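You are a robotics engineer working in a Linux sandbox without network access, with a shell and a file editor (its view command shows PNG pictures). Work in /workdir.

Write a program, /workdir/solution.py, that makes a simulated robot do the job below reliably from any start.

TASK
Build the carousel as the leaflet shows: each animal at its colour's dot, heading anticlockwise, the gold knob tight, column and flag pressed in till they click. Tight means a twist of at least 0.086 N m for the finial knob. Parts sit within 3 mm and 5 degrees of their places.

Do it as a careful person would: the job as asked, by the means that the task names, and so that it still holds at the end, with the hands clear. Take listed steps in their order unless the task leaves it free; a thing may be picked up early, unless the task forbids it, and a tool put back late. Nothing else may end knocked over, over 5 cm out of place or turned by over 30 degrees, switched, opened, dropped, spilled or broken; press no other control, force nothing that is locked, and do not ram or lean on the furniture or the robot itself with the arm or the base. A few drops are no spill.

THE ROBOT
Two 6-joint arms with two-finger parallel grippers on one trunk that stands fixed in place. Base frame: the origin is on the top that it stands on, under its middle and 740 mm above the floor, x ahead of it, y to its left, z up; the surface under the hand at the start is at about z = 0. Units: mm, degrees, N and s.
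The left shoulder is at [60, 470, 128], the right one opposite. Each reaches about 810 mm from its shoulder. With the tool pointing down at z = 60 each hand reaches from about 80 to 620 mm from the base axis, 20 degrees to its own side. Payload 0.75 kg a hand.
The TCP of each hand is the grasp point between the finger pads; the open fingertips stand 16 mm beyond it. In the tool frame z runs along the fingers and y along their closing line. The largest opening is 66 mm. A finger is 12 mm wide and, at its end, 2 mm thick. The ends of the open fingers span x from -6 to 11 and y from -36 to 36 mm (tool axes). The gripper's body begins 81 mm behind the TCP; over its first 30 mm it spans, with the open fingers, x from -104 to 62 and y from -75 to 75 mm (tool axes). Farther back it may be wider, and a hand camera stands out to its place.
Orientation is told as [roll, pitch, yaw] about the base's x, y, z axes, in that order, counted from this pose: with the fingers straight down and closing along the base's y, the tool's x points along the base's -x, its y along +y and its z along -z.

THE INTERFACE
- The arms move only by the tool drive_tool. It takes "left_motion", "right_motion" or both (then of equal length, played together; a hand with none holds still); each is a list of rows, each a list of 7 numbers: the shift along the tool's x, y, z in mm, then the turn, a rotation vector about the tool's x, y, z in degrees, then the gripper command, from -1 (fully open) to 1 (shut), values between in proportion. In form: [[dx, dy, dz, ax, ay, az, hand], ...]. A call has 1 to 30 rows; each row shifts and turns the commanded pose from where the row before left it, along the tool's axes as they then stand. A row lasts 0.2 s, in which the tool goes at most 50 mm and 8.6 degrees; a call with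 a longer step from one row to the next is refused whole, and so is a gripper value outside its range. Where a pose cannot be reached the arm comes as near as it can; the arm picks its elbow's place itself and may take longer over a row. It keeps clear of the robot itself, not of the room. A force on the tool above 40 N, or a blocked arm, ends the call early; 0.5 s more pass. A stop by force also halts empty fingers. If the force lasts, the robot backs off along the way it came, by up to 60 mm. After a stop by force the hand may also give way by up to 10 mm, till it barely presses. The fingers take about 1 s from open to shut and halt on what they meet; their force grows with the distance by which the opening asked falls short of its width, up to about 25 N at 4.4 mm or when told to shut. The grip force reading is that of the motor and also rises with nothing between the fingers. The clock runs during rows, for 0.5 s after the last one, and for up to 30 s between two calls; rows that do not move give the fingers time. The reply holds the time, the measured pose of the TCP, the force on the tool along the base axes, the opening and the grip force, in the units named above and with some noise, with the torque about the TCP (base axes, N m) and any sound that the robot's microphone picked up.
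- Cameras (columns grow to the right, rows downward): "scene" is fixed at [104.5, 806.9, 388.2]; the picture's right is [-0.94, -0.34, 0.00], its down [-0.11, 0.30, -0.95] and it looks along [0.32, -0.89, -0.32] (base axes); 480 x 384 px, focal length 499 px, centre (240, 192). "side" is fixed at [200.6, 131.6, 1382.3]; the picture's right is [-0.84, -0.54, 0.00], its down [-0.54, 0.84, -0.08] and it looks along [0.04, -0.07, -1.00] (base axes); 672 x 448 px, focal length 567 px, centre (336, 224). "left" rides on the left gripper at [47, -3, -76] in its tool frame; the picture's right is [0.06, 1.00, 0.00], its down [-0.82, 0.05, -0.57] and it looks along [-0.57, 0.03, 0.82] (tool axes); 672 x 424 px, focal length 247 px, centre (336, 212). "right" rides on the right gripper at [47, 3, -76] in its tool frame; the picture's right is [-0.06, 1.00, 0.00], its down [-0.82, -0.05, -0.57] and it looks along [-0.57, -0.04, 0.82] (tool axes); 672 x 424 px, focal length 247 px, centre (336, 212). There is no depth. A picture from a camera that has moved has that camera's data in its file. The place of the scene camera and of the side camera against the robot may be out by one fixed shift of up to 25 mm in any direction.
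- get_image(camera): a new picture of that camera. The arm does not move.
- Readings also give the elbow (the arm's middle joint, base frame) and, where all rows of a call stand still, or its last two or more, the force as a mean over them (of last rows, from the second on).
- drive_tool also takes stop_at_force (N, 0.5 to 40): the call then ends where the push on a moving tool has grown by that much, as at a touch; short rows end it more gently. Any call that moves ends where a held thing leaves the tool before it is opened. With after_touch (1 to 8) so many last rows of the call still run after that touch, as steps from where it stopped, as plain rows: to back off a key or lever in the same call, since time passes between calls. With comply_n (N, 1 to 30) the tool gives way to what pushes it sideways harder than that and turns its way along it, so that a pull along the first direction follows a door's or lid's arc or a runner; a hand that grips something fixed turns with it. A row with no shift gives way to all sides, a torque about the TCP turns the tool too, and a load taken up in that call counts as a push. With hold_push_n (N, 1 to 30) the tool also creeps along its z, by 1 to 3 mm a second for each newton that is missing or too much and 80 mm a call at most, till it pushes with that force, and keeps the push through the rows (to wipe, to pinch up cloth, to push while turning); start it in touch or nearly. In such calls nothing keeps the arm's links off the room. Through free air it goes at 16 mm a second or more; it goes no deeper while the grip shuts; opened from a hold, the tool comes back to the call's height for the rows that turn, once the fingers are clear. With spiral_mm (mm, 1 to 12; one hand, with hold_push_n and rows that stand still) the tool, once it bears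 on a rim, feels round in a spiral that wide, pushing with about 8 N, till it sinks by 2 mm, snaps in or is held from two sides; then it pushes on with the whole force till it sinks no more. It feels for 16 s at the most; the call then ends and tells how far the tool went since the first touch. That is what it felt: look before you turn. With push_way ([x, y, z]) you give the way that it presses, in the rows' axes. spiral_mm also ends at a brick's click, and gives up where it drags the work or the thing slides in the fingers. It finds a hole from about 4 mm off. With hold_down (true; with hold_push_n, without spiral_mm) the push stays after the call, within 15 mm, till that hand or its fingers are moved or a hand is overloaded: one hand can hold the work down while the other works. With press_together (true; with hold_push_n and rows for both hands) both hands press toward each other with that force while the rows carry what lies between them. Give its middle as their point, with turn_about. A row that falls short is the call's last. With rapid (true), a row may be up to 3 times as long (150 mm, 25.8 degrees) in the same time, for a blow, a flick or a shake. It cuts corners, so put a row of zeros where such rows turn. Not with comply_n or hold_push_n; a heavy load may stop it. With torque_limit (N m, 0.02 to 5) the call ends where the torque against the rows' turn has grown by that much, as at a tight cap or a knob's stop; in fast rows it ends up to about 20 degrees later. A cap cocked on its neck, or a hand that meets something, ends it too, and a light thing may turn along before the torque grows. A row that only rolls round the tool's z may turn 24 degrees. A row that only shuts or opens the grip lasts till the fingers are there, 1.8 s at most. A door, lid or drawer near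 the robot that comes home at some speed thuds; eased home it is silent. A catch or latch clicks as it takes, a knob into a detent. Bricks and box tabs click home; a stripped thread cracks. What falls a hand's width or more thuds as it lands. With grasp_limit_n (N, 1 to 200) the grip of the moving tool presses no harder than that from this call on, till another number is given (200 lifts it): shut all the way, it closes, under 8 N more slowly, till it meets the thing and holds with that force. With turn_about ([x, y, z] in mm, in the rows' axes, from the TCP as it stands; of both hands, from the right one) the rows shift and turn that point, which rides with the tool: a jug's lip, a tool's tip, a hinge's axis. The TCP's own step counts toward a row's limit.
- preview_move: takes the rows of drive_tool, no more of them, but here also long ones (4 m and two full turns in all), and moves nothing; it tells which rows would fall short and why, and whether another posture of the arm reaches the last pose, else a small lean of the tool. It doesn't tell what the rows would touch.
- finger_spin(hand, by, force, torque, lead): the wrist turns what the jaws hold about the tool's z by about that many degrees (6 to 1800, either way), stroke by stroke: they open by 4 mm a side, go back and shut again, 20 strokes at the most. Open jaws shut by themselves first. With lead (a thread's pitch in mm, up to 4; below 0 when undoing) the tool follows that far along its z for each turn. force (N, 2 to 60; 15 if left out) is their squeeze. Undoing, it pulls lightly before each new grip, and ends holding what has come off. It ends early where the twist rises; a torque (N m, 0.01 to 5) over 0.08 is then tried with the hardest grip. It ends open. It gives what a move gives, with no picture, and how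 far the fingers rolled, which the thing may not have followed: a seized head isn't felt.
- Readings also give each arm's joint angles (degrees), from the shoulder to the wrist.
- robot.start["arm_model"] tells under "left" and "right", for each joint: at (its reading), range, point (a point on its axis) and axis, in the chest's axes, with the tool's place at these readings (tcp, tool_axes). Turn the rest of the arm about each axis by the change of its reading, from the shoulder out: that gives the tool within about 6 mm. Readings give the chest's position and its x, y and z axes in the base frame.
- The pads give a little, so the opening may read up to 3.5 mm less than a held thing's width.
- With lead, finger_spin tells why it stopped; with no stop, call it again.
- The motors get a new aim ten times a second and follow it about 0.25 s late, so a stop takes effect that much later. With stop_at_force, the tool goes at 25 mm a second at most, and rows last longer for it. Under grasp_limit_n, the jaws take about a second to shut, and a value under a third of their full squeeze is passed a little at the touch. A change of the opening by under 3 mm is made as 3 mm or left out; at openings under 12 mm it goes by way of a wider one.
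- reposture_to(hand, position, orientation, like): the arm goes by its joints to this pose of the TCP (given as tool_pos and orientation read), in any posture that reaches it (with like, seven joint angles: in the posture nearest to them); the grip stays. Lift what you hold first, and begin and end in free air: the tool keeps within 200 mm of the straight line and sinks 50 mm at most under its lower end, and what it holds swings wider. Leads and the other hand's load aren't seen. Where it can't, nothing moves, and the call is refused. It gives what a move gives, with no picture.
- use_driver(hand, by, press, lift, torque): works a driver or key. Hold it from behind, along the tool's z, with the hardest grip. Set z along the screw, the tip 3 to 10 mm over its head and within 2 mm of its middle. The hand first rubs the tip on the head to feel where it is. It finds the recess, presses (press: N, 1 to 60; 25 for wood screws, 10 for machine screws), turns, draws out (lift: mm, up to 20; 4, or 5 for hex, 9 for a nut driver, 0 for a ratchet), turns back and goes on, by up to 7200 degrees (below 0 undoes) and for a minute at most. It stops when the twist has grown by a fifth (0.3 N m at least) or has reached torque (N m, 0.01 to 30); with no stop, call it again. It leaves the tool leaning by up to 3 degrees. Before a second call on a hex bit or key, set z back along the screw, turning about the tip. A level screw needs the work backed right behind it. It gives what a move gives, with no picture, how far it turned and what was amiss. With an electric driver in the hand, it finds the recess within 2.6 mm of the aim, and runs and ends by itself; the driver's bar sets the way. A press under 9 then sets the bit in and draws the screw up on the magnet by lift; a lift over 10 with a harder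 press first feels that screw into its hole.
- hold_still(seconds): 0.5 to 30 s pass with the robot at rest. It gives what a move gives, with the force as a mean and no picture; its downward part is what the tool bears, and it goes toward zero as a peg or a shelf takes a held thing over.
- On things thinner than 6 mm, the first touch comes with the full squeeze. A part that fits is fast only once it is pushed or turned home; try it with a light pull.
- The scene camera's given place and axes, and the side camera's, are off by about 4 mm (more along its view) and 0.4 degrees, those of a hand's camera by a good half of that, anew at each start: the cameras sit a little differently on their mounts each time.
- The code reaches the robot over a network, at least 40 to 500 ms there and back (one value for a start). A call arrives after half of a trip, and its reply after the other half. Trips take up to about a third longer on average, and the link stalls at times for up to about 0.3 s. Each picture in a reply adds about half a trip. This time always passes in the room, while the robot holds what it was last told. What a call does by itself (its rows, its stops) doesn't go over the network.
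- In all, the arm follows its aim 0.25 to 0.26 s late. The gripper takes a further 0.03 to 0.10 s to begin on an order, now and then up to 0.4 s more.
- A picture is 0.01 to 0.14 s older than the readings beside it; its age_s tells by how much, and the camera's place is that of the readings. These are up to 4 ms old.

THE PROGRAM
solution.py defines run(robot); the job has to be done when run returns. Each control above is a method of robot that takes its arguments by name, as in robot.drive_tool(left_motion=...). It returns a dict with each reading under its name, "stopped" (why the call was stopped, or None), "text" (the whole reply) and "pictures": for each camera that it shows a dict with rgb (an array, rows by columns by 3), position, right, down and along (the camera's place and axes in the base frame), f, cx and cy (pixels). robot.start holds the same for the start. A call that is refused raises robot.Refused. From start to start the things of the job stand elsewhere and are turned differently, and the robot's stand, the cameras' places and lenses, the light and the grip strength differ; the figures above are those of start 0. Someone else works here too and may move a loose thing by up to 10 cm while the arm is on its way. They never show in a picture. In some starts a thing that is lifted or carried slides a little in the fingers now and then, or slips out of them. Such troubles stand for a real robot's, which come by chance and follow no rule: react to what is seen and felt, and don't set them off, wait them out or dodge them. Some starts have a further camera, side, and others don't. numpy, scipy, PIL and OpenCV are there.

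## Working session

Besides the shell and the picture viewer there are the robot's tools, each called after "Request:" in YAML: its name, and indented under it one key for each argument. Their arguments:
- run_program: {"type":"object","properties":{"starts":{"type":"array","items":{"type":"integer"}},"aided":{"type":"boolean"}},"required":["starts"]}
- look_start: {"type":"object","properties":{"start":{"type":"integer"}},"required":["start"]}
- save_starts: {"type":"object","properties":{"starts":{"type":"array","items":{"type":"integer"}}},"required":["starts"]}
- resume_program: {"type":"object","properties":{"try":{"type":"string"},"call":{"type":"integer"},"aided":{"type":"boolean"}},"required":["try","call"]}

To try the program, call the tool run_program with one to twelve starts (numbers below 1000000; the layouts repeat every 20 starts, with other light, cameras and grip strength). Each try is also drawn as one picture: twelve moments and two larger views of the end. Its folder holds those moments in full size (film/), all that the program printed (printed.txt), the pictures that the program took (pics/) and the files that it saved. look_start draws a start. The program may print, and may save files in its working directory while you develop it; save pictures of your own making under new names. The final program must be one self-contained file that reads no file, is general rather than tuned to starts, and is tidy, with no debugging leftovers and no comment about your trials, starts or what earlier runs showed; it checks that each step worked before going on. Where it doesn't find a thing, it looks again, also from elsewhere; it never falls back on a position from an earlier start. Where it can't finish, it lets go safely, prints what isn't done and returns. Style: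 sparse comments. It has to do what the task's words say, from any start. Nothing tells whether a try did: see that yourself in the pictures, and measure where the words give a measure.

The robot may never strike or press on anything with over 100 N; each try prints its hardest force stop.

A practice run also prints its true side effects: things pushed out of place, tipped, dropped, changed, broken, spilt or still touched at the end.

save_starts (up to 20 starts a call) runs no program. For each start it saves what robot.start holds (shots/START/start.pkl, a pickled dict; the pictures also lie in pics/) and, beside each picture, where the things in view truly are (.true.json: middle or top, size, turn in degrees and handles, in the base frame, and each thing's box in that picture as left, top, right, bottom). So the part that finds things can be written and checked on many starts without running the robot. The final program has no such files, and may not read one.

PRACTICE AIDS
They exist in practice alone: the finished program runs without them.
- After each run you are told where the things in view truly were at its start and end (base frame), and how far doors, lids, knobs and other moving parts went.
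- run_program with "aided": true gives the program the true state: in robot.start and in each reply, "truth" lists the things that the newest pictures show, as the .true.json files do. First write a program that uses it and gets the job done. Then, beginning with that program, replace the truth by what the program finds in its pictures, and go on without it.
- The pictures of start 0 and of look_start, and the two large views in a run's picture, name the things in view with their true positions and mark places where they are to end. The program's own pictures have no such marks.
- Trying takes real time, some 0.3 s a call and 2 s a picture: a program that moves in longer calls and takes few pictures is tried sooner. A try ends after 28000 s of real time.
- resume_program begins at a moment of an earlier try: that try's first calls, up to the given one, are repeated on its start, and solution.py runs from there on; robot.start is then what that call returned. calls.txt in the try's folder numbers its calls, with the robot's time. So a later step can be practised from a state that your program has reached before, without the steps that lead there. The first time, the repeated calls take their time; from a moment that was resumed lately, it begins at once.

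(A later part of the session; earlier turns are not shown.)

```bash
cd /workdir; cat dev/world.py
```

```text
from kit import *


# ---------------------------------------------------------------- estimate

def skew(v):
    return np.array([[0, -v[2], v[1]], [v[2], 0, -v[0]], [-v[1], v[0], 0]])


def twists_at(p, R):
    """Twists, taken at the base's origin, of shifts along and turns about the axes R at p."""
    return np.block([[R, skew(p) @ R], [np.zeros((3, 3)), R]])


class Belief:
    """One Gaussian over the errors of the arms, the cameras and the things' poses."""

    def __init__(self):
        self.P = np.zeros((0, 0))
        self.nodes = []

    def add(self, node, cov):
        n = len(self.P)
        node.cols = slice(n, n + len(cov))
        self.P = np.pad(self.P, (0, len(cov)))
        self.nodes.append(node)
        self.loosen(node, cov)

    def loosen(self, node, cov, keep=1.0):
        self.P[node.cols] *= keep
        self.P[:, node.cols] *= keep
        self.P[node.cols, node.cols] += cov

    def step(self, dx):
        for node in self.nodes:
            node.shift(dx[node.cols])

    def slope(self, thing, other):
        """How the thing, seen from the other, is nudged by each unknown."""
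        J = np.zeros((6, len(self.P)))
        thing.add_twists(J, 1)
        if other:
            other.add_twists(J, -1)
        J[:3] -= skew(thing.T[:3, 3]) @ J[3:]
        return J

    def doubt(self, thing, other, loose=()):
        G = self.slope(thing, other)
        return G @ self.P @ G.T + sum(G[:, node.cols] @ node.play @ G[:, node.cols].T for node in loose)

    def update(self, thing, other, T, info):
        """Takes in that the thing is at T as seen from the other, with that information matrix."""
        start = other.T
        seen, total = inv(start) @ T, np.zeros(len(self.P))
        for _ in range(3):
            turn = np.kron(np.eye(2), other.T[:3, :3] @ start[:3, :3].T)
            G, L = self.slope(thing, other), turn @ info @ turn.T
            K = self.P @ G.T @ np.linalg.solve(np.eye(6) + L @ G @ self.P @ G.T, L)
            dx = K @ (between(thing.T, other.T @ seen) + G @ total) - total
            self.step(dx)
            total += dx
        self.P -= K @ G @ self.P
        self.P = (self.P + self.P.T) / 2


class Node:
    """A frame with an uncertain pose in its parent's frame."""

    def __init__(self, belief, cov, local=None, parent=None):
        self.belief, self.parent = belief, parent
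        self.local = np.eye(4) if local is None else local
        belief.add(self, cov)

    @property
    def T(self):
        return self.parent.T @ self.local if self.parent else self.local

    def shift(self, d):
        self.local = nudge(self.local, d)

    def add_twists(self, J, sign):
        if self.parent:
            self.parent.add_twists(J, sign)
        J[:, self.cols] += sign * twists_at(self.T[:3, 3], self.parent.T[:3, :3] if self.parent else np.eye(3))


class Tool:
    """A hand's true pose: its reading, put right for joint offsets, sag and the arm's seat."""

    def __init__(self, belief, chain):
        self.chain, self.x = chain, np.zeros(14)
        self.read = self.known = None
        belief.add(self, np.diag(np.r_[np.radians([2.5] * 6 + [1.0] * 5), 1.0, 1.0, 1.0] ** 2))

    def model(self, read):
        q = self.chain.joints(read)
        points, axes, _ = self.chain.frames(q)
        lever = np.cross(axes, apply(read, [-10, 0, -120]) - points)[:, 2] / 1000
        gains = np.c_[np.eye(6), np.diag(lever)[:, 1:5], np.eye(6)[1] * np.sin(q[1]) * 0.3]
        bent = self.chain.frames(q + gains @ self.x[:11])
        T = pose(self.x[11:]) @ bent[2] @ inv(self.chain.tool(q)) @ read
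        return T, np.c_[np.r_[np.cross(bent[0], bent[1]).T, bent[1].T] @ gains, np.eye(6)[:, :3]]

    def reading_for(self, T):
        read = T
        for _ in range(3):
            read = read @ inv(self.model(read)[0]) @ T
        return read

    def set(self, read):
        self.read, self.known = read, None

    @property
    def T(self):
        self.known = self.known or self.model(self.read)
        return self.known[0]

    def shift(self, d):
        self.x, self.known = self.x + d, None

    def add_twists(self, J, sign):
        self.known = self.known or self.model(self.read)
        J[:, self.cols] += sign * self.known[1]


class Thing(Node):
    def __init__(self, belief, name, kind):
        super().__init__(belief, spread(1, 1))
        self.name, self.kind, self.pieces = name, kind, kind.pieces
        self.found, self.play = False, spread(1, 1)

    def put(self, T, play, parent=None, pivot=None):
        """Sets the pose anew; play is how it may come to differ, in the parent's axes and about the pivot."""
        self.parent, self.found = parent, True
        self.local = inv(parent.T) @ T if parent else T
        lever = np.eye(6) if pivot is None else twists_at(pivot - self.local[:3, 3], np.eye(3))
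        self.play = lever @ play @ lever.T
        self.belief.loosen(self, self.play, 0)

    def stack(self):
        """The thing and those that it sits in."""
        return [self] + (self.parent.stack() if isinstance(self.parent, Thing) else [])

    @property
    def middle(self):
        return apply(self.T, self.kind.middle)


# ---------------------------------------------------------------- pictures

GAMMA = 2.2


def picture_pose(picture):
    U, _, V = np.linalg.svd(np.c_[picture['right'], picture['down'], picture['along']])
    return pose(picture['position'], U @ V)


class View:
    def __init__(self, picture, node):
        self.rgb = np.asarray(picture['rgb'], np.float32)
        self.light = 255 * (self.rgb / 255) ** GAMMA
        self.soft = cv2.GaussianBlur(np.log(self.rgb + 12), (0, 0), 1.2)
        self.f, self.centre = picture['f'], np.array([picture['cx'], picture['cy']]) - 0.5
        self.corner = np.array(self.rgb.shape[1::-1]) - 1
        self.node, self.covered = node, None

    def project(self, X):
        Y = apply(inv(self.node.T), X)
        return Y[..., :2] / np.maximum(Y[..., 2:], 1) * self.f + self.centre

    def shows(self, uv, border=4):
        return (uv > border).all(-1) & (uv < self.corner - border).all(-1)

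    def cover(self, bodies):
        """Marks what these bodies take up of the picture."""
        grid = np.stack(np.meshgrid(*[np.arange(0, n + 4, 4) for n in self.corner]), -1)
        who = cast(bodies, self.node.T[:3, 3], self.rays(grid.reshape(-1, 2)))[2]
        self.covered = (who >= 0).reshape(grid.shape[:2])

    def free(self, uv):
        cell = np.clip(uv / 4 + 0.5, 0, self.corner // 4).astype(int)
        return self.shows(uv) & ~self.covered[cell[..., 1], cell[..., 0]]

    def rays(self, uv):
        return unit(np.c_[(uv - self.centre) / self.f, np.ones(len(uv))]) @ self.node.T[:3, :3].T

    def slopes(self, X, n, origin):
        """Pixels that the points move along n as their body is nudged about the origin."""
        C = self.node.T
        Y = apply(inv(C), X)
        g = np.c_[n, -(n * Y[:, :2]).sum(1) / Y[:, 2]] * (self.f / Y[:, 2:]) @ C[:3, :3].T
        return np.c_[g, np.cross(X - origin, g)]


def sample(image, uv):
    flat = uv.reshape(-1, uv.shape[-2], 2).astype(np.float32)
    out = cv2.remap(image, flat, None, cv2.INTER_LINEAR, borderMode=cv2.BORDER_REPLICATE)
    return out.reshape(uv.shape[:-1] + (3,))


def cast(bodies, eye, D):
    """Depth, paint and number of the body that each ray meets first."""
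    depth, paint, who = np.full(len(D), np.inf), np.full(len(D), ANY), np.full(len(D), -1)
    for i, (pieces, T) in enumerate(bodies):
        o, rays = apply(inv(T), eye), D @ T[:3, :3]
        m = np.array([piece.middle for piece in pieces]) - o
        near = np.maximum(m @ rays.T, 0) ** 2 > ((m * m).sum(1) - [piece.size ** 2 for piece in pieces])[:, None]
        for j in np.flatnonzero(near.any(1)):
            k = np.flatnonzero(near[j])
            t = pieces[j].hit(o, rays[k])
            nearer = t < depth[k]
            k = k[nearer]
            depth[k], who[k] = t[nearer], i
            paint[k] = pieces[j].paint_at(o + rays[k] * depth[k, None])
    return depth, paint, who


class Edges:
    """Points on those colour borders of a body that a view should show."""

    def __init__(self, view, pieces, T, others, side=1.5, gap=3.5, border=4):
        eye = view.node.T[:3, 3]
        o = apply(inv(T), eye)
        curves = [p.curves(o, max(1.0, gap * norm(p.middle - o) / view.f)) for p in pieces if p.paint not in VAGUE]
        X, way = np.vstack([c[0] for c in curves]), np.vstack([c[1] for c in curves])
        uv = view.project(apply(T, X))
        k = view.shows(uv, border)
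        X, uv = X[k], uv[k]
        W = apply(T, X)
        n = unit(view.project(apply(T, X + 0.1 * way[k])) - uv)[:, ::-1] * [-1, 1]
        across = np.array([-side, side, 0, -side - 3, side + 3])
        rays = view.rays((uv[:, None] + across[:, None] * n[:, None]).reshape(-1, 2))
        depth, paint, who = [a.reshape(-1, 5) for a in cast([(pieces, T)] + others, eye, rays)]
        nearer = np.linalg.norm(W - eye, axis=1)[:, None] - depth
        k = (who[:, :2] == 0).any(1) & (nearer[:, 2] < 2.5) & ~((who != 0) & (nearer > 4))[:, :2].any(1)
        k &= ~((paint == HAND) & (who != 0)).any(1)
        self.weights, size = contrast(paint[:, 0], paint[:, 1])
        k &= size > 0.2
        self.X, self.n, self.weights = X[k], n[k], self.weights[k] / size[k, None]

    def __len__(self):
        return len(self.X)

    def strength(self, view, uv, k, side):
        step = sample(view.soft, uv + side * self.n[k]) - sample(view.soft, uv - side * self.n[k])
        return np.clip((step * self.weights[k]).sum(-1), -0.4, 0.7)

    def few(self, count):
        return np.linspace(0, len(self) - 1, min(count, len(self))).astype(int)

    def match(self, view, uv, span):
        """Offsets along the normals to the borders that the picture shows, and where there is one."""
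        s = np.arange(-span - 3, span + 3.1, 0.5)
        line = uv[:, None] + s[:, None] * self.n[:, None]
        along = (self.n[:, ::-1] * [-1, 1])[:, None]
        C = sum(sample(view.light, line + j * along) for j in (-1, 0, 1)) / 3
        level = (np.log(255 * (C / 255) ** (1 / GAMMA) + 12) * self.weights[:, None]).sum(-1)
        step, s = level[:, 9:-3] - level[:, 3:-9], s[6:-6]
        peak = np.pad((step[:, 1:-1] >= step[:, :-2]) & (step[:, 1:-1] > step[:, 2:]), ((0, 0), (1, 1)))
        score = (peak & (step > 0.25)) * np.minimum(step, 0.7) * np.exp(-0.5 * (s / (0.8 * span)) ** 2)
        j, rows = score.argmax(1), np.arange(len(uv))
        window = C[rows[:, None], j[:, None] + np.arange(2, 11)]
        window = window - window[:, :1]
        mix = (window * window[:, -1:]).sum(-1) / np.maximum((window[:, -1:] ** 2).sum(-1), 0.01)
        return s[j] + 2.25 - 0.5 * np.clip(mix, -0.1, 1.1).sum(1), score[rows, j] > 0


class Fit:
    """A body's pose in one view, found from a guess and its covariance."""
    FLOOR = spread(0.12, 0.08)

    def __init__(self, view, pieces, guess, doubt, others, rng, start=None):
        self.T, self.quality, self.count = guess if start is None else start, 0.0, 0
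        edges = Edges(view, pieces, self.T, others)
        self.count = len(edges)
        if self.count < 12:
            return
        prior = np.linalg.inv(doubt)
        if start is None:
            self.grope(view, edges, doubt, rng)
        for i, span in enumerate((6, 5, 4, 3, 2.5, 2, 2)):
            if i in (2, 5) and apart(drawn, self.T, 0.5, 1) > 1 or i == 0:
                edges, drawn = Edges(view, pieces, self.T, others), self.T
            self.count = len(edges)
            if self.count < 12:
                return
            W = apply(self.T, edges.X)
            offset, found = edges.match(view, view.project(W), span)
            J, d = view.slopes(W, edges.n, self.T[:3, 3]), np.zeros(6)
            for scale in (span / 2, span / 4, span / 4):
                w = found / (1 + ((offset - J @ d) / scale) ** 2) ** 2 / (0.3 ** 2 * (2 + self.count / 40))
                info, pull = J.T @ (w[:, None] * J), J.T @ (w * offset)
                d = np.linalg.solve(info + prior, pull + prior @ between(self.T, guess))
            origin, self.T = self.T, nudge(self.T, d)
        self.edges, self.good = edges, found & (abs(offset - J @ d) < 0.9)
        self.quality = self.good.mean()
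        self.seen = nudge(origin, np.linalg.solve(info + 0.01 * prior, pull + 0.01 * prior @ d))
        self.info = np.linalg.solve(np.eye(6) + info @ self.FLOOR, info)
        away = between(guess, self.T)
        self.surprise = np.sqrt(away @ prior @ away)

    def grope(self, view, edges, doubt, rng):
        """Tries random poses within the doubt, ever closer round the best so far."""
        k = edges.few(90)
        root, guess = np.linalg.cholesky(doubt), self.T
        arm = edges.X[k] @ guess[:3, :3].T
        blur = np.sqrt(np.mean((view.slopes(arm + guess[:3, 3], edges.n[k], guess[:3, 3]) @ root) ** 2) * 6)
        best, scale = np.zeros(6), 1.3
        while blur * scale > 1.5:
            z = best + scale * np.r_[np.zeros((1, 6)), rng.normal(size=(int(min(2500, 150 * blur * scale)), 6))]
            d = z @ root.T
            X = guess[:3, 3] + d[:, None, :3] + arm @ Rotation.from_rotvec(d[:, 3:]).as_matrix().transpose(0, 2, 1)
            uv = view.project(X)
            score = (edges.strength(view, uv, k, np.clip(0.4 * blur * scale, 2, 3.5)) * view.shows(uv)).mean(1)
            best, scale = z[np.argmax(score - 0.003 * (z * z).sum(1))], scale * 0.45
        self.T = nudge(guess, root @ best)


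def scan(view, pieces, rests, centre, reach, keep):
    """The likeliest poses within reach of a centre, for the given ways to rest."""
    hits, count = [], int(np.ceil(reach / 60))
    tile = 2 * reach / count
    shifts = np.array([(x, y, 0) for x, y in itertools.product(np.arange(-tile / 2, tile / 2, 3.5), repeat=2)])
    for ij in itertools.product(np.arange(count) - (count - 1) / 2, repeat=2):
        middle = centre + tile * np.r_[ij, 0]
        near = shifts[on_table(middle + shifts) & view.shows(view.project(middle + shifts), -40)]
        for rest in rests if len(near) else []:
            T = pose(middle) @ rest
            edges = Edges(view, pieces, T, [], side=2, gap=5, border=-120)
            if len(edges) < 10:
                continue
            k = edges.few(50)
            uv = view.project(apply(T, edges.X[k]) + near[:, None])
            free = view.free(uv)
            score = (edges.strength(view, uv, k, 2.5) * free).sum(1) / (0.5 * free.sum(1) + 0.5 * len(k) + 6)
            for _ in range(2):
                hits.append((score.max(), pose(near[score.argmax()]) @ T))
                score[np.linalg.norm(near - near[score.argmax()], axis=1) < 25] = -1
    best = []
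    for _, T in sorted(hits, key=lambda hit: -hit[0])[:200]:
        if len(best) < keep and all(apart(T, B, 12, 20) > 1 for B in best):
            best.append(T)
    return best


def on_table(X):
    return (X[..., 0] > 60) & (X[..., 0] < 500) & (abs(X[..., 1]) < 620)
```

```bash
cd /workdir; cat dev/motion.py
```

```text
from world import *


# ---------------------------------------------------------------- hands

WIDEST = 66.0
TALLEST = 175.0
WOBBLE = spread(0.25, 0.08)


class Trouble(Exception):
    """A step didn't go as meant."""


def hand_boxes(opening):
    """Low and high corners of boxes round the gripper in its tool frame; the fingers come first."""
    boxes = []
    for z0, z1, x, inner, outer in ((6, 16, 9, 0, 6), (-6, 6, 13, 0, 11), (-20, -6, 18, 1, 16),
                                    (-36, -20, 24, 1, 20), (-72, -36, 29, 2, 24)):
        boxes += [(-x, opening / 2 + inner, z0, x, opening / 2 + outer, z1),
                  (-x, -opening / 2 - outer, z0, x, -opening / 2 - inner, z1)]
    boxes += [(-25, -76, -100, 20, 76, -71), (-40, -32, -225, 34, 32, -100),
              (-115, -24, -138, -40, 24, -91), (20, -13, -93, 63, 13, -70)]
    return np.array(boxes, float).reshape(-1, 2, 3)


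def box_points(boxes, step):
    points = []
    for lo, hi in boxes:
        ticks = [np.linspace(a, b, int((b - a) / step) + 2) for a, b in zip(lo, hi)]
        grid = np.stack(np.meshgrid(*ticks), -1).reshape(-1, 3)
        points.append(grid[((grid == lo) | (grid == hi)).any(1)])
    return np.vstack(points)


def box_distance(boxes, X):
    X = X[(abs(X - [-25, 0, -105]) < [120, 106, 150]).all(1)]
    d = abs(X[:, None] - boxes.mean(1)) - (boxes[:, 1] - boxes[:, 0]) / 2
    return (np.linalg.norm(np.maximum(d, 0), axis=-1) + np.minimum(d.max(-1), 0)).min(initial=99)


def tool_reading(reply, name):
    turn = Rotation.from_euler('xyz', reply[name + '_orientation'], degrees=True)
    return pose(reply[name + '_tool_pos'], turn.as_matrix() @ DOWN_POSE)


class Slack:
    """How far each joint rests behind its command: a bias, and friction against its last way."""

    def __init__(self):
        friction = np.radians([0.13, 0.8, 0.42, 0.1, 0.25, 0.2])
        self.x = np.c_[np.zeros(6), friction]
        self.P = np.array([np.diag([0.005 ** 2, (0.4 * f) ** 2]) for f in friction])
        self.noise = (0.001 + 0.12 * friction) ** 2

    def lead(self, way):
        return self.x[:, 0] + way * self.x[:, 1]

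    def forget(self, deg):
        self.P[:, 0, 0] += np.radians(deg) ** 2

    def learn(self, way, lag, moved):
        for j in np.flatnonzero(abs(way) > 0.9):
            h = np.array([1, way[j]])
            miss = lag[j] - h @ self.x[j]
            self.P[j] += np.diag([0.5, 0.1]) * self.noise[j]
            if moved[j] * way[j] > 0.001 or miss * way[j] > 0:
                gain = self.P[j] @ h / (h @ self.P[j] @ h + self.noise[j])
                self.x[j] += gain * miss
                self.P[j] -= np.outer(gain, h @ self.P[j])
        self.x[:, 1] = np.clip(self.x[:, 1], 0.0005, 0.04)


class Hand:
    def __init__(self, rig, name):
        start = rig.robot.start
        self.rig, self.name = rig, name
        self.chain = Chain(start['arm_model'][name], np.array(start['chest position']))
        self.tool = Tool(rig.belief, self.chain)
        self.tool.set(tool_reading(start, name))
        self.frame = Node(rig.belief, WOBBLE, None, self.tool)
        self.mount = inv(self.tool.read) @ picture_pose(start['pictures'][name])
        self.camera = Node(rig.belief, spread(2.5, 0.3), self.mount, self.frame)
        self.slack = Slack()
        self.command, self.jaws, self.held = self.tool.read, -1.0, None
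        self.note(start)

    def note(self, reply):
        self.reads(tool_reading(reply, self.name))
        self.opening = reply[self.name + '_opening']
        self.force = np.array(reply[self.name + '_contact_force'])

    def reads(self, T):
        """What the arm's model misses is drawn afresh as the arm moves."""
        keep = 0.98 * np.exp(-apart(self.tool.read, T, 60, 15))
        self.frame.local = blend(np.eye(4), self.frame.local, keep)
        self.rig.belief.loosen(self.frame, WOBBLE * (1 - keep ** 2), keep)
        self.tool.set(T)

    @property
    def T(self):
        return self.frame.T

    @property
    def q(self):
        return self.chain.joints(self.tool.read)

    def joints_for(self, T):
        return self.chain.joints(self.tool.reading_for(T @ inv(self.frame.local)))

    def room(self, T):
        """Degrees to spare in the joints with the tool at T."""
        rough = self.chain.room(self.chain.joints(T))
        return self.chain.room(self.joints_for(T)) if rough > -16 else rough

    def drive(self, commands, rest=0, **options):
        """Plays commanded poses, one a row where they are close enough; False if it was cut short."""
        poses, last = [], self.command
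        for T in commands:
            n = int(np.ceil(max(apart(last, T, 45, 8), 1)))
            poses += [blend(last, T, (i + 1) / n) for i in range(n)]
            last = T
        poses += [last] * rest
        for i in range(0, len(poses), 30):
            steps = [inv(A) @ B for A, B in zip([self.command] + poses[i:], poses[i:i + 30])]
            rows = [[float(v) for v in (*D[:3, 3], *np.degrees(rotvec(D[:3, :3])), self.jaws)] for D in steps]
            reply = self.rig.call('drive_tool', **{self.name + '_motion': rows}, **options)
            self.command = poses[i:i + 30][-1]
            if reply['stopped'] or 'out of reach' in reply['text']:
                self.lose_command()
                return False
        return True

    def lose_command(self):
        self.command = self.chain.tool(self.q + self.slack.lead(0))
        self.slack.forget(0.6)

    def follow(self, path, rest=1, free=True, **options):
        """Goes through joint poses, with each joint's command leading by its friction."""
        trail, way, commands = [self.q], np.zeros(6), []
        for q in path:
            way = np.clip(way + (q - trail[-1]) / np.radians([0.03, 0.05, 0.05, 0.08, 0.08, 0.15]), -1, 1)
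            commands.append(self.chain.tool(q + self.slack.lead(way)))
            trail.append(q)
        done = self.drive(commands, rest, **options)
        if done and free:
            self.slack.learn(way, self.chain.joints(self.command) - self.q, self.q - trail[0])
        return done

    def line(self, T, step=12.0, **options):
        start = self.T
        n = int(np.ceil(max(apart(start, T, step, 5), 1)))
        return self.follow([self.joints_for(blend(start, T, (i + 1) / n)) for i in range(n)], **options)

    def miss(self, T, point=(0, 0, 0)):
        return apply(T, point) - apply(self.T, point)

    def settle(self, T, point=(0, 0, 0), within=0.5, height=1.5, tries=5):
        """Brings the tool to T till that point of its frame is close enough to its place."""
        for _ in range(tries):
            miss = self.miss(T, point)
            if norm(miss[:2]) < within and abs(miss[2]) < height and norm(between(self.T, T)[3:]) < 0.012:
                return True
            if not self.line(T):
                return False
        return norm(self.miss(T, point)) < 2 * (within + height)

    def open(self, width):
        self.jaws = float(np.clip(1 - 2 * width / WIDEST, -1, 1))
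        self.drive([], 1, grasp_limit_n=200)

    def shut(self, force=200):
        self.jaws = 1.0
        self.drive([], 1, grasp_limit_n=force)

    def travel(self, T, opening=None, margin=10.0):
        """Goes to T round whatever is in the way; False where no way is found or it is cut short."""
        route = Space(self).route(self.q, self.joints_for(T), max(opening or 0, self.opening), margin)
        if route is None:
            return False
        if opening is not None:
            self.jaws = float(np.clip(1 - 2 * opening / WIDEST, -1, 1))
        path = []
        for a, b in zip(route, route[1:]):
            n = int(np.ceil(1.4 * strides(self.chain, a, b, 34 if self.held else 42, 7.5))) + 1
            s = (np.arange(n) + 1) / n
            path += [a + (b - a) * share for share in s * s * (3 - 2 * s)]
        return self.follow(path, rest=2)


def strides(chain, a, b, mm, deg):
    way = [chain.tool(a + (b - a) * s) for s in np.linspace(0, 1, 4)]
    return sum(apart(A, B, mm, deg) for A, B in zip(way, way[1:]))


def post(at, radius, height):
    return np.array([[*(polar(radius, a) + at), z] for a in range(0, 360, 20) for z in range(0, height, 20)])


class Space:
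    """What a hand has to keep clear of."""
    CORNERS = np.array(list(itertools.product((0, 1), repeat=3)))

    def __init__(self, hand, skip=(), alone=False):
        self.hand, rig = hand, hand.rig
        things = [t for t in rig.things if t.found and t is not hand.held and t not in skip]
        self.points = np.vstack([apply(t.T, t.kind.cloud) for t in things] + [rig.fixtures])
        other = rig.other(hand)
        away = UP * 2000 * alone
        joints = other.chain.frames(other.q)[0] + away
        self.partner = apply(other.T, box_points(hand_boxes(other.opening), 25)) + away
        self.partner_links = np.linspace(joints[2], joints[3], 10)
        self.tree = cKDTree(np.vstack([self.points, self.partner]))

    def gap(self, T, opening, load=None):
        """The least distance from the arm, with the tool at T, and from its load to anything else."""
        boxes, into, chain = hand_boxes(opening), inv(T), self.hand.chain
        corners = apply(T, boxes[:, self.CORNERS, range(3)].reshape(-1, 3))
        joints = chain.frames(chain.joints(T))[0]
        links = np.vstack([np.linspace(joints[2], joints[3], 10), np.linspace(joints[1], joints[2], 8)[5:]])
        gaps = [box_distance(boxes, apply(into, self.points)),
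                corners[:, 2].min() - self.hand.rig.floor + 6,
                (self.hand.rig.back + 0.55 * corners[:, 2] - corners[:, 0]).min() * 0.85,
                box_distance(boxes, apply(into, self.partner)) - 14,
                np.linalg.norm(corners[:, None] - self.partner_links, axis=-1).min() - 60,
                self.tree.query(links, distance_upper_bound=90)[0].min() - 45,
                np.linalg.norm(links[:, None] - self.partner_links, axis=-1).min() - 105]
        if load is not None:
            X = apply(T, load)
            gaps += [self.tree.query(X, distance_upper_bound=30)[0].min() - 1.5, X[:, 2].min() - TRAY_FLOOR]
        return min(gaps + [30])

    def route(self, start, goal, opening, margin):
        """Joint poses from start to goal between which the way is clear, from a growing roadmap."""
        hand, chain, rng = self.hand, self.hand.chain, self.hand.rig.rng
        load = apply(hand.held.local, hand.held.kind.cloud[::3]) if hand.held else None

        def gap(q):
            return self.gap(hand.tool.model(chain.tool(q))[0], opening, load)

        ends = [(chain.tool(q)[:3, 3], min(gap(q), margin) - 1.5) for q in (start, goal)]

        def free(q):
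            p = chain.tool(q)[:3, 3]
            return gap(q) >= min([margin + 6] + [g + 0.12 * norm(p - e) for e, g in ends])

        def clear(a, b):
            shares = np.linspace(0, 1, int(strides(chain, a, b, 12, 6)) + 3)[1:-1]
            return all(free(a + (b - a) * s) for s in rng.permutation(shares))

        def moved(q, by):
            T = chain.tool(q)
            for lean in (0, 10, 20, 30):
                swing = rot(np.radians(lean) * np.r_[np.sin(q[0]), -np.cos(q[0]), 0])
                there = chain.joints(pose(T[:3, 3] + by, swing @ T[:3, :3]))
                if chain.room(there) > 0:
                    return there

        nodes, known = [start, goal], {}
        for wave in range(9):
            marks = np.array([np.r_[chain.tool(q)[:3, 3], 200 * q[3:]] for q in nodes])
            cost = np.linalg.norm(marks[:, None] - marks, axis=-1) + 60
            while True:
                for (i, j), good in known.items():
                    cost[i, j] = cost[j, i] = cost[i, j] if good else 0
                before, way = dijkstra(cost, indices=1, return_predecessors=True)[1], [0]
                if before[0] < 0:
                    break
                while way[-1] != 1:
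                    way.append(before[way[-1]])
                for leg in zip(way, way[1:]):
                    known[leg] = leg in known or clear(nodes[leg[0]], nodes[leg[1]])
                    if not known[leg]:
                        break
                else:
                    return [nodes[i] for i in way]
            fresh = [moved(start + (goal - start) * rng.uniform(0.2, 0.8), rng.normal(size=3) * 50 + UP * 90)]
            for q in (start, goal):
                back = -chain.tool(q)[:3, 2] * rng.uniform(20, 120)
                fresh += [moved(q, UP * (45, 100, 160, 20)[wave % 4] + rng.normal(size=3) * 4 * wave),
                          moved(q, back + rng.normal(size=3) * 10 * wave + UP * 20)]
            nodes += [q for q in fresh if q is not None and free(q)]


class Rig:
    """The robot, and what it believes about itself and the things."""

    def __init__(self, robot):
        self.robot, self.belief, self.rng = robot, Belief(), np.random.default_rng(0)
        self.left, self.right = Hand(self, 'left'), Hand(self, 'right')
        self.hands = self.left, self.right
        self.fixtures = np.vstack([post((0, 0), 55, 500)] + [post(h.chain.shoulder[:2], 70, 150) for h in self.hands])
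        self.things, self.text, self.back, self.floor = [], '', 415.0, TALLEST

    def other(self, hand):
        return self.right if hand is self.left else self.left

    def call(self, control, **arguments):
        reply = getattr(self.robot, control)(**arguments)
        self.text = reply['text']
        for hand in self.hands:
            if hand.name + '_tool_pos' in reply:
                hand.note(reply)
        return reply

    def view(self, hand):
        picture = self.call('get_image', camera=hand.name)['pictures'][hand.name]
        hand.reads(picture_pose(picture) @ inv(hand.mount))
        return View(picture, hand.camera)

    def screens(self, thing):
        """Whatever may hide a thing or stand behind it."""
        bodies = [(t.pieces, t.T) for t in self.things if t.found and t is not thing]
        for hand in self.hands:
            bodies.append(([block(*box.T.ravel(), HAND) for box in hand_boxes(hand.opening)[:11]], hand.T))
        return bodies
```

```bash
cd /workdir; cat dev/sight.py dev/devlog.py dev/x3.py dev/build.py dev/ov.py
```

```text
from motion import *


# ---------------------------------------------------------------- looking

STANDING = spread([2.5, 2.5, 0.3], [0.3, 0.3, 2.5])
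UNKNOWN = spread([40, 40, 2.0], [0.3, 0.3, 20])
GRIPPED = spread([2.0, 0.5, 2.0], [1.2, 4.0, 1.2])
SEATED = spread([0.3, 0.3, 1.0], [0.5, 0.5, 0.8])


def see(rig, view, thing, least=0.5, start=None):
    """Fits a thing near where it is believed to be and takes that in; None if too little of it would show."""
    belief, camera = rig.belief, view.node
    fit = Fit(view, thing.pieces, thing.T, belief.doubt(thing, camera, thing.stack()), rig.screens(thing), rig.rng, start)
    if fit.count < 25:
        return None
    if fit.quality < least:
        return False
    away = between(thing.T, fit.seen)
    fit.shock = away @ np.linalg.solve(np.eye(6) + fit.info @ belief.doubt(thing, camera), fit.info @ away)
    if fit.shock > 40:
        for node in thing.stack():
            belief.loosen(node, node.play)
    belief.update(thing, camera, fit.seen, fit.info)
    return True


def look(rig, hand, *things):
    view = rig.view(hand)
    return [see(rig, view, thing) for thing in things]


def spot(rig, view, thing, rests, centre, reach, play=UNKNOWN):
    """Searches a picture for a thing and takes in the best match, if that is good enough."""
    belief, camera, kind, before = rig.belief, view.node, thing.kind, thing.T
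    thing.found = False
    view.cover(rig.screens(thing))

    def trial(T, start=None):
        thing.put(T, play)
        ray, pinned = unit(thing.middle - camera.T[:3, 3]), np.zeros((6, 6))
        pinned[:3, :3], pinned[5, 5] = (np.eye(3) - np.outer(ray, ray)) / 3 ** 2, np.radians(0.5 * kind.step) ** -2
        doubt = np.linalg.inv(np.linalg.inv(belief.doubt(thing, camera)) + pinned)
        fit = Fit(view, thing.pieces, T, doubt, rig.screens(thing), rig.rng, start)
        return fit.quality * fit.count / (fit.count + 8), T, fit

    trials = [trial(T) for T in scan(view, thing.pieces, rests, centre, reach, 5)]
    if trials:
        _, T, fit = max(trials, key=lambda t: t[0])
        turns = [pose(R=rz(yaw)) for yaw in np.arange(kind.twin, kind.period, kind.twin)]
        trials += [trial(T @ turn, fit.T @ turn) for turn in turns]
        score, T, fit = max(trials, key=lambda t: t[0])
        if score > 0.55 and fit.count >= 25:
            thing.put(T, play)
            belief.update(thing, camera, fit.seen, fit.info)
            thing.play = STANDING
            return True
    thing.put(before, play)
    thing.found = False
    return False


def aim(hand, target, heading, down, far, high=14):
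    """The tool pose from which the camera sees the target that many degrees off its axis, away from the fingers."""
    along = (leaning([0, 0, 0], heading, 0) @ hand.mount)[:3, 2]
    T = leaning([0, 0, 0], heading, np.degrees(np.arcsin(-along[2])) - down + high)
    eye = target - far * np.r_[polar(np.cos(np.radians(down)), heading), -np.sin(np.radians(down))]
    return pose(eye - (T @ hand.camera.local)[:3, 3]) @ T


def bearing(hand, point):
    d = point - hand.chain.shoulder
    return np.degrees(np.arctan2(d[1], d[0]))


def park(hand):
    side = np.sign(hand.chain.shoulder[1])
    T = leaning([215, 330 * side, 270], -40 * side, 10)
    if apart(hand.T, T, 30, 15) > 1 and not hand.travel(T, WIDEST if not hand.held else None):
        raise Trouble(f'the {hand.name} arm finds no way out')


def overlook(hand, point, turn, down, far):
    """Takes the camera to about that view of a point, or to the nearest that it can."""
    space = Space(hand)
    for swing, lower, farther in sorted(itertools.product((0, -15, 15, -30, 30), (0, -10, 10, -20), (0, 30, 60, 100)),
                                        key=lambda way: abs(way[0]) / 15 + abs(way[1]) / 10 + way[2] / 30):
        T = aim(hand, point, bearing(hand, point) + turn + swing, down + lower, far + farther)
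        if hand.room(T) > 3 and space.gap(T, WIDEST) > 15 and hand.travel(T, WIDEST, 15):
            return True
    return False
from sight import *
import pickle,time
np.set_printoptions(suppress=True,linewidth=170,precision=2)
LOG=[]; CALLS=[]; OUT=open('out.txt','w',buffering=1)
def say(*a): print(*a,file=OUT)
_call=Rig.call
def call(self,control,**k):
    r=_call(self,control,**k)
    self.n=getattr(self,'n',0)+1
    if 'time' in r: self.time=r['time']; self.last={a:b for a,b in r.items() if a!='pictures'}
    if 'truth' in r: self.truth=r['truth']
    ex=[l for l in r['text'].split('\n') if not l.startswith(('left_','right_','chest','time','left joints','right joints','taken'))]
    if ex: say('   #%d'%self.n,ex)
    if control=='get_image': LOG.append(dict(n=self.n,tag=getattr(self,'tag',''),rep=dict(r),last=getattr(self,'last',None),fits=[]))
    return r
Rig.call=call
_drive=Hand.drive
def drive(self,*a,**k):
    r=_drive(self,*a,**k); l=self.rig.last
    CALLS.append((self.rig.n,self.name,self.chain.joints(self.command),self.q,self.force,np.array(l[self.name+'_wrist_torque']),r)); return r
Hand.drive=drive
_fit=Fit.__init__
def fit_init(self,*a,**k):
    _fit(self,*a,**k); Fit.last=self; Fit.all.append(self)
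Fit.__init__=fit_init; Fit.all=[]
def state(rig,view): LOG[-1].update(cam=view.node.T,tools={x.name:(x.T,x.opening) for x in rig.hands},things={t.name:t.T for t in rig.things if t.found})
_see=see
def see(rig,view,thing,*a,**k):
    T0=thing.T; r=_see(rig,view,thing,*a,**k); f=Fit.last; d=between(T0,thing.T); Fit.all=[]
    if r is not None: say('     see #%d'%LOG[-1]['n'],[h.name for h in rig.hands if h.camera is view.node][0][0],thing.name,r,f.count,round(f.quality,2),d[:3],np.degrees(d[3:]),'chi %.0f'%getattr(f,'shock',-1))
    if hasattr(f,'good'): LOG[-1]['fits'].append((thing.name,view.project(apply(thing.T if r else f.T,f.edges.X)),f.good))
    state(rig,view)
    return r
_spot=spot
def spot(rig,view,thing,*a,**k):
    Fit.all=[]; t0=time.time(); r=_spot(rig,view,thing,*a,**k)
    say('     spot #%d'%LOG[-1]['n'],thing.name,r,thing.middle,'yaw %.0f tilt %.0f'%(yaw_of(thing.T),tilt_of(thing.T)),[(f.count,round(float(f.quality),2)) for f in Fit.all],'%.1fs'%(time.time()-t0))
    if Fit.all:
        f=max(Fit.all,key=lambda f:f.quality*f.count/(f.count+8))
        if hasattr(f,'good'): LOG[-1]['fits'].append((thing.name,view.project(apply(thing.T if r else f.T,f.edges.X)),f.good))
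    Fit.all=[]; state(rig,view); return r
from devlog import *
def run(robot):
    try: work(robot)
    finally: pickle.dump(LOG,open('log.pkl','wb')); pickle.dump(CALLS,open('calls.pkl','wb'))
def work(robot):
    rig=Rig(robot); L,R=rig.hands
    names=[('plinth',PLINTH),('canopy',CANOPY),('column',COLUMN),('tiger',TIGER),('turtle',TURTLE),('tapir',TAPIR),('elephant',ELEPHANT)]+[('pole%d'%i,POLE) for i in range(4)]+[('flag',FLAG),('knob',KNOB)]
    rig.things=[Thing(rig.belief,n,k) for n,k in names]; pl=rig.things[0]
    park(R)
    c=np.array([290,20,0.])
    overlook(L,c,0,65,300); rig.tag='first'
    spot(rig,rig.view(L),pl,PLINTH.upright(),c,170,spread([40,40,.3],[.1,.1,20]))
    if not pl.found: return
    pl.play=spread([2.5,2.5,.05],[.03,.03,2])
    for h,s in((L,1),(R,-1)):
        for turn,dn,d in((0,65,290),(45,50,280),(-40,50,280),(10,35,300),(-15,80,270)):
            rig.tag='cal'
            if overlook(h,pl.middle,s*turn,dn,d): look(rig,h,pl)
        c=np.array([310,s*270,2.])
        for turn,dn in((0,55),(s*40,55)):
            overlook(h,c,turn,dn,310); rig.tag='tray'; v=rig.view(h)
            for t in rig.things:
                if t.found: see(rig,v,t)
            for t in rig.things:
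                if not t.found: spot(rig,v,t,t.kind.upright(),c,180)
        park(h)
    for t in rig.things: say(t.name,t.found,t.T[:3,3],round(yaw_of(t.T),1))
"python3 build.py [dev files...] : joins the modules into ../solution.py"
import sys,re
def body(f):
    s=open(f).read()
    return re.sub(r'^from (geom|kin|kit|world|motion|sight|task|devlog) import \*\n+','',s,flags=re.M).strip('\n')
open('../solution.py','w').write('\n\n\n'.join(body(f+'.py') for f in sys.argv[1:])+'\n')
"ov.py RUN n1,n2,.. [zoomhalf] [k] : overlay of logged fits, upright, cropped round the last fit"
from off import *
import glob
run=glob.glob('../runs/%s*'%sys.argv[1])[0]
L={l['n']:l for l in pickle.load(open(run+'/log.pkl','rb'))}
half=int(sys.argv[3]) if len(sys.argv)>3 else 0
k=float(sys.argv[4]) if len(sys.argv)>4 else (1 if not half else 224/half)
ims=[];lab=[]
for n in map(int,sys.argv[2].split(',')):
    l=L[n]; v=View(list(l['rep']['pictures'].values())[0],None)
    im=draw(v,[(f[1],f[2]) for f in l['fits']],k,.7)
    if half:
        c=l['fits'][-1][1] if l['fits'] else np.array([[336,212]])
        c=np.clip((c.min(0)+c.max(0))/2,half,[672-half,424-half]); a=((c-half)*k).astype(int); w=int(2*half*k)
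        im=im[a[1]:a[1]+w,a[0]:a[0]+w]
    ims.append(im[::-1,::-1].copy()); lab.append('%d %s'%(n,l['tag']))
mont(ims,'/tmp/m.png',min(len(ims),max(1,1400//ims[0].shape[1])),lab)
```

```bash
cd /workdir; ls; ls runs; ls runs/008_start1; cat runs/008_start1/out.txt | cut -c1-220; cat dev/off.py dev/x2.py dev/mont.py
```

```text
dev
pics
runs
shots
solution.py
start0
002_start0
003_start0
004_start0
005_start0
005_start25
006_start0
007_start0
008_start1
008_start10
008_start11
008_start7
calls.pkl
calls.txt
film
film.png
log.pkl
out.txt
pics
printed.txt
solution.py
     spot #3 plinth True [325.07  44.64  20.23] yaw -22 tilt 0 [(284, 0.85), (281, 0.35), (285, 0.34), (258, 0.15), (181, 0.17), (284, 0.91), (286, 0.8), (284, 0.94)] 3.2s
     see #5 l plinth True 320 0.92 [0.31 0.15 0.  ] [ 0.01 -0.01 -0.39] chi 1
     see #7 l plinth True 289 0.94 [ 0.25 -0.89  0.  ] [ 0.01 -0.02  0.04] chi 1
     see #9 l plinth True 286 0.84 [0.01 2.26 0.01] [ 0.01 -0.01 -0.02] chi 1
     see #11 l plinth True 283 0.9 [ 0.13 -0.39 -0.  ] [ 0.   -0.   -0.01] chi 0
     see #13 l plinth True 362 0.84 [ 0.99  0.09 -0.  ] [ 0.   -0.01  0.12] chi 1
     see #15 l plinth True 79 0.97 [ 1.02 -0.38  0.01] [ 0.03 -0.02 -0.06] chi 3
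     spot #15 canopy False [ 0.    0.   19.88] yaw 0 tilt 0 [(381, 0.04), (277, 0.09), (385, 0.07), (306, 0.04), (296, 0.06), (274, 0.08)] 1.6s
     spot #15 column False [ 0.    0.   77.35] yaw 0 tilt 0 [(72, 0.21), (113, 0.22), (108, 0.19), (135, 0.11), (77, 0.18)] 0.3s
     spot #15 tiger True [247.6  252.19  36.17] yaw -90 tilt 0 [(85, 0.79), (83, 0.51), (85, 0.79), (102, 0.25), (94, 0.3)] 6.1s
     spot #15 turtle True [312.3  363.13  32.24] yaw -90 tilt 0 [(148, 0.5), (150, 0.48), (130, 0.87), (138, 0.38), (160, 0.43)] 6.7s
     spot #15 tapir True [312.24 252.6   35.09] yaw -90 tilt 0 [(84, 0.87), (108, 0.39), (93, 0.32), (62, 0.32), (119, 0.49)] 5.9s
     spot #15 elephant True [246.32 362.75  36.88] yaw -90 tilt 0 [(95, 0.77), (86, 0.31), (95, 0.77), (93, 0.12), (87, 0.26)] 6.0s
     spot #15 pole0 True [399.93 278.99  61.42] yaw -0 tilt 0 [(66, 0.86), (74, 0.8), (37, 0.86), (74, 0.8), (70, 0.39)] 0.6s
     spot #15 pole1 True [400.36 222.43  61.43] yaw 0 tilt 0 [(74, 0.81), (37, 0.86), (74, 0.58), (19, 1.0), (70, 0.44)] 0.5s
     spot #15 pole2 True [399.36 336.19  61.5 ] yaw 0 tilt 0 [(38, 0.89), (20, 1.0), (66, 0.29), (31, 0.58), (26, 0.73)] 0.6s
     spot #15 pole3 True [399.78 279.21  61.46] yaw -1 tilt 0 [(20, 0.85), (47, 0.28), (68, 0.31), (68, 0.24), (66, 0.88)] 0.5s
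     spot #15 flag False [ 0.   0.  23.6] yaw 0 tilt 0 [(47, 0.15), (51, 0.14), (32, 0.28), (59, 0.15), (4, 0.0)] 3.1s
     spot #15 knob False [ 0.    0.   11.88] yaw 0 tilt 0 [(12, 0.17), (7, 0.0), (20, 0.05), (4, 0.0), (46, 0.15)] 0.3s
     see #17 l plinth True 83 0.83 [ 0.57  0.07 -0.  ] [ 0.   -0.01 -0.03] chi 2
     see #17 l tiger True 109 0.86 [-0.12  0.63  0.64] [ 0.1  -0.02  0.13] chi 1
     see #17 l turtle True 100 0.85 [-0.39  0.12  0.65] [-0.03 -0.01 -0.04] chi 1
     see #17 l tapir True 83 0.86 [-0.13  0.06 -0.05] [ 0.04  0.01 -0.01] chi 1
     see #17 l elephant True 75 0.83 [ 0.05 -0.02 -0.27] [-0.01  0.01  0.24] chi 1
     see #17 l pole1 True 68 0.84 [-1.34  3.04  2.1 ] [  0.    -0.1  -13.28] chi 4
     see #17 l pole2 True 75 0.81 [-1.61  1.22  1.84] [ -0.01  -0.07 -10.22] chi 2
     see #17 l pole3 True 43 0.81 [-1.67  1.1   1.7 ] [-0.02 -0.08  2.95] chi 2
     spot #17 canopy False [ 0.    0.   19.88] yaw 0 tilt 0 [(147, 0.09), (142, 0.08), (147, 0.12), (93, 0.06), (213, 0.13), (219, 0.13)] 1.6s
     spot #17 column False [ 0.    0.   77.35] yaw 0 tilt 0 [(114, 0.09), (76, 0.12), (101, 0.08), (98, 0.15), (119, 0.1)] 0.3s
     spot #17 flag False [ 0.   0.  23.6] yaw 0 tilt 0 [(9, 0.0), (30, 0.13), (18, 0.0), (62, 0.15), (62, 0.13)] 2.3s
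     spot #17 knob False [ 0.    0.   11.88] yaw 0 tilt 0 [(4, 0.0), (5, 0.0), (38, 0.18), (37, 0.22), (0, 0.0)] 0.3s
     see #20 r plinth True 318 0.84 [-0.63 -0.5  -0.  ] [ 0.    0.   -0.08] chi 1
     see #22 r plinth True 273 0.9 [-2.3  -1.28  0.01] [-0.    0.01 -0.31] chi 1
     see #24 r plinth True 280 0.83 [-2.11 -1.01 -0.01] [ 0.    0.   -0.28] chi 2
     see #26 r plinth True 283 0.83 [-0.45 -0.29  0.  ] [-0.    0.   -0.06] chi 0
     see #28 r plinth True 302 0.81 [ 0.02  0.   -0.  ] [ 0. -0.  0.] chi 0
     spot #30 canopy True [ 347.36 -283.64   24.44] yaw 3 tilt 0 [(372, 0.91), (373, 0.69), (351, 0.13), (379, 0.11), (310, 0.1), (374, 0.69)] 1.5s
     spot #30 column False [ 0.    0.   77.35] yaw 0 tilt 0 [(104, 0.13), (97, 0.11), (92, 0.13), (9, 0.0), (136, 0.13)] 0.2s
     spot #30 flag True [ 218.57 -322.01   25.18] yaw -97 tilt 0 [(55, 0.84), (55, 0.82), (55, 0.84), (59, 0.44), (65, 0.48)] 1.4s
     spot #30 knob True [ 218.07 -245.95   13.88] yaw 0 tilt 0 [(57, 0.93), (11, 0.0), (53, 0.19), (45, 0.2), (50, 0.28)] 0.2s
     see #32 r plinth True 46 1.0 [-1.49 -0.41  0.01] [-0.   0.  -0.2] chi 2
     see #32 r canopy True 368 0.96 [-0.08  0.26  0.02] [ 0.04  0.04 -0.01] chi 1
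     see #32 r flag True 64 0.89 [-0.2  -0.5   1.45] [ 0.04 -0.08  0.04] chi 3
     see #32 r knob True 65 0.78 [-0.17 -0.88  1.24] [ 0.01 -0.04 -0.76] chi 2
     spot #32 column True [ 245.43 -169.37   80.18] yaw -7 tilt 0 [(83, 0.69), (82, 0.67), (124, 0.12), (139, 0.09), (127, 0.08)] 0.3s
plinth True [324.03  43.95  -0.28] -22.5
canopy True [ 346.45 -283.82    4.29] 2.6
column True [ 245.36 -169.44    2.83] -6.8
tiger True [245.41 251.67   2.36] -90.2
turtle True [310.9  361.61   3.33] -90.6
tapir True [310.4  251.23   2.31] -90.2
elephant True [245.68 361.67   3.21] -90.3
pole0 True [398.25 276.95   2.21] -0.3
pole1 True [396.23 221.83   4.11] -11.4
pole2 True [396.44 334.36   4.04] -9.7
pole3 True [396.4  277.88   4.04] 2.4
flag True [ 217.09 -322.28    2.66] -97.1
knob True [ 216.9  -246.61    3.21] -0.7
"offline helpers"
import pickle,time,sys
from motion import *
from mont import mont
np.set_printoptions(suppress=True,linewidth=170,precision=2)
def read_pose(r,h): return pose(r[h+'_tool_pos'],Rotation.from_euler('xyz',r[h+'_orientation'],degrees=True).as_matrix()@DOWN_POSE)
class Off:
    def __init__(s,start):
        s.b=Belief(); s.tool={};s.cam={};s.M={}
        for h in('left','right'):
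            s.tool[h]=Tool(s.b,Chain(start['arm_model'][h],np.array([0,0,128.]))); s.tool[h].set(read_pose(start,h))
            s.M[h]=inv(s.tool[h].read)@picture_pose(start['pictures'][h])
            s.cam[h]=Node(s.b,spread(2.5,.3),s.M[h].copy(),s.tool[h])
        s.shot=Node(s.b,spread(.2,.05)); s.rng=np.random.default_rng(0)
    def view(s,l):
        h=list(l['rep']['pictures'])[0]; p=l['rep']['pictures'][h]
        s.tool[h].set(picture_pose(p)@inv(s.M[h])); s.shot.put(s.cam[h].T,spread(.2,.05),s.cam[h])
        v=View(p,s.shot); v.h=h; v.others=[([block(*b.T.ravel(),HAND) for b in hand_boxes(l['last'][h+'_opening'])[:11]],s.tool[h].T)]
        return v
    def see(s,v,t,others=[],upd=True):
        f=Fit(v,t.pieces,t.T,s.b.doubt(t,s.shot),v.others+others,s.rng)
        if f.quality>.5 and upd: s.b.update(t,s.shot,f.seen,f.info)
        return f
def draw(v,fs,k=2,gamma=1):
    im=cv2.resize((255*(v.rgb/255)**gamma).astype(np.uint8)[...,::-1],None,fx=k,fy=k,interpolation=cv2.INTER_CUBIC)
    for uv,ok in fs:
        for p,o in zip(uv,ok):
            cv2.circle(im,tuple(np.rint(((p+.5)*k-.5)*16).astype(int)),10,(0,255,0) if o else (255,0,255),-1,cv2.LINE_AA,4)
    return im
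def calibrated():
    L=pickle.load(open('../runs/004_start0/log.pkl','rb')); S=pickle.load(open('../shots/0/start.pkl','rb'))
    o=Off(S); pl=Thing(o.b,'plinth',PLINTH); pl.put(pose([298,32,0],rz(169)),spread([.5,.5,.1],[.05,.05,.5]))
    o.log=[]
    for l in L:
        if l['tag']=='img cal':
            v=o.view(l); g=pl.T; t0=time.time(); C=o.shot.T; f=o.see(v,pl); d=between(g,f.T)
            o.log.append((v.h[0],f.count,round(f.quality,2),d[:3].round(2),np.degrees(d[3:]).round(2),round(f.surprise,1),round(time.time()-t0,2)))
    return o,pl
if __name__=='__main__':
    o,pl=calibrated()
    for l in o.log[:12]+o.log[22:34]: print(*l)
    for h in o.tool: print(h,np.degrees(o.tool[h].x[:11]),o.tool[h].x[11:],between(o.M[h],o.cam[h].local)*[1,1,1,57,57,57],np.sqrt(np.diag(o.b.P)[o.cam[h].cols][:3]))
    print(pl.T[:3,3],yaw_of(pl.T)); pickle.dump((o,pl),open('/tmp/o0.pkl','wb'))
def rectify(v,T,u0,u1,z0,z1,k=6,gamma=1,grid=10):
    "picture laid on the x-z plane of T"
    u,z=np.meshgrid(u0+(np.arange((u1-u0)*k)+.5)/k,z1-(np.arange((z1-z0)*k)+.5)/k)
    uv=v.project(apply(T,np.stack([u,0*u,z],-1))).astype('f')
    im=cv2.remap(v.rgb,uv,None,cv2.INTER_CUBIC); im=(255*(np.clip(im,0,255)/255)**gamma).astype(np.uint8)[...,::-1].copy()
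    if grid:
        for a in range(-200,200,grid):
            if u0<a<u1: im[::4,(a-u0)*k]=(255,0,255); cv2.putText(im,str(a),((a-u0)*k-8,10),0,.35,(255,0,0),1)
            if z0<a<z1: im[(z1-a)*k,::4]=(255,0,255); cv2.putText(im,str(a),(0,(z1-a)*k+4),0,.35,(255,0,0),1)
    return im
def facing(v,p):
    d=v.node.T[:3,3]-p
    return pose(p,rz(np.degrees(np.arctan2(d[1],d[0]))+90))
from devlog import *
def run(robot):
    try: work(robot)
    finally: pickle.dump(LOG,open('log.pkl','wb'))
def work(robot):
    rig=Rig(robot); L,R=rig.hands; rig.back=460
    def add(n,k,p,y):
        t=Thing(rig.belief,n,k); t.put(pose(p,rz(y)),STANDING); rig.things.append(t); return t
    pl=add('plinth',PLINTH,[298,32,0],169); pl.put(pl.T,spread([.5,.5,.1],[.05,.05,.5]))
    for n,k,p,c in(('elephant',ELEPHANT,[254,356],-3),('tiger',TIGER,[249,250],1),('turtle',TURTLE,[319,355],-1),('tapir',TAPIR,[314,244],-3)): add(n,k,[p[0],p[1]-c,4],-92)
    for i,p in enumerate(((405,383),(403,327),(400,271),(398,215))): add('pole%d'%i,POLE,[*p,4],0)
    add('canopy',CANOPY,[354,-298,4],3); add('column',COLUMN,[251,-185,4],-97); add('knob',KNOB,[223,-262,4],0); add('flag',FLAG,[225,-338,4],-97)
    N={t.name:t for t in rig.things}
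    def go(h,T,**k):
        t0=time.time(); ok=h.travel(T,**k)
        if not ok: say('no way',h.name,T[:3,3])
        return ok
    def ok(h,T): return h.room(T)>2 and Space(h).gap(T,66)>12
    def pic(h,tag,ts):
        rig.tag=tag; v=rig.view(h)
        for t in ts: see(rig,v,t)
    home={L:leaning([200,300,260],-40,10),R:leaning([200,-300,260],40,10)}
    go(R,home[R])
    for h,s in((L,-1),(R,1)):
        for hd,dn,d in((50,65,230),(10,50,250),(90,45,240),(60,35,260),(40,70,200),(120,50,200),(20,70,150),(70,60,130)):
            T=aim(h,np.array([298,32,40]),s*hd,dn,d,10)
            if h.room(T)>2 and Space(h).gap(T,66)>25 and go(h,T,margin=20): pic(h,'cal',[pl])
        go(h,home[h])
    def tour(h,t,ts,cands,count,c=None):
        P=[(hd,aim(h,t.middle if c is None else apply(t.T,c),hd,dn,d)) for hd,dn,d in cands]; P=[p for p in P if ok(h,p[1])]
        say(t.name,'views',len(P))
        for i in np.unique(np.linspace(0,len(P)-1,min(count,len(P))).astype(int)):
            if go(h,P[i][1]): pic(h,t.name,ts)
    C=[(hd,dn,d) for hd in range(-170,180,20) for dn,d in((20,150),(35,140),(55,140))]
    for n in('tiger','elephant','turtle','tapir','pole3'): tour(L,N[n],[N[n],pl],C,6)
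    go(L,home[L])
    for n in('column','canopy','knob','flag'): tour(R,N[n],[N['canopy'],N['column'],N['knob'],N['flag']],[(a,b,c+30*(n in('canopy','column'))) for a,b,c in C],6)
    go(R,home[R])
    def show(h,name,z,heading,lean,w,c):
        t=N[name]; o=rig.other(h); s=1 if h is R else -1; G=leaning(apply(t.T,[0,0,z]),heading,lean); T0=t.T
        U=pose(-G[:3,2]*0+UP*50)@G
        if not go(h,U,opening=w): return
        h.line(pose([0,0,20])@G); h.settle(pose([0,0,20])@G); h.line(G,step=6); h.settle(G,height=.7); say(name,'miss',h.miss(G))
        h.shut(); say('grip',h.opening); G=h.T; t.put(t.T,GRIPPED,h.frame,np.zeros(3)); h.held=t
        h.line(pose([0,0,40])@G,step=6); pic(h,name+' up',[t])
        S=leaning([270,-s*130,120+z+60*(name=='canopy')],s*20,lean); go(h,S); pic(h,name+' own',[pl,t])
        tour(o,t,[pl,t],[(hd,dn,d) for hd in range(-170,180,15) for dn,d in((-15,140),(0,130),(25,130),(-25,190))],5,c)
        go(o,home[o])
        G=T0@inv(t.local)
        go(h,pose([0,0,40])@G); h.settle(pose([0,0,30])@G); h.line(G,step=4); h.open(w); h.held=None; t.put(T0,STANDING); h.line(pose([0,0,50])@G); go(h,home[h])
    show(L,'elephant',48,-92,35,34,[0,0,25])
    show(L,'turtle',44,-92,35,34,[0,0,25])
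    show(L,'pole3',85,-40,35,30,[0,0,20])
    show(R,'column',75,60,35,50,[0,0,20])
    show(R,'knob',20,20,25,45,[0,0,5])
    show(R,'flag',20,60,25,40,[0,0,5])
    show(R,'canopy',46,40,15,55,[0,0,0])
import sys,cv2,numpy as np
def mont(ims,out,cols=2,labels=None):
    h=max(i.shape[0] for i in ims);w=max(i.shape[1] for i in ims)
    L=[]
    for k,i in enumerate(ims):
        c=np.zeros((h,w,3),np.uint8);c[:i.shape[0],:i.shape[1]]=i
        if labels: cv2.putText(c,str(labels[k]),(4,16),0,.55,(255,0,255),2)
        L.append(c)
    while len(L)%cols: L.append(np.zeros_like(c))
    cv2.imwrite(out,np.vstack([np.hstack(L[i:i+cols]) for i in range(0,len(L),cols)]))
if __name__=='__main__':
    cols=int(sys.argv[1]); fs=sys.argv[2:]
    mont([cv2.imread(f) for f in fs],'/tmp/m.png',cols,[f.split('/')[-1][:-4] for f in fs])
```

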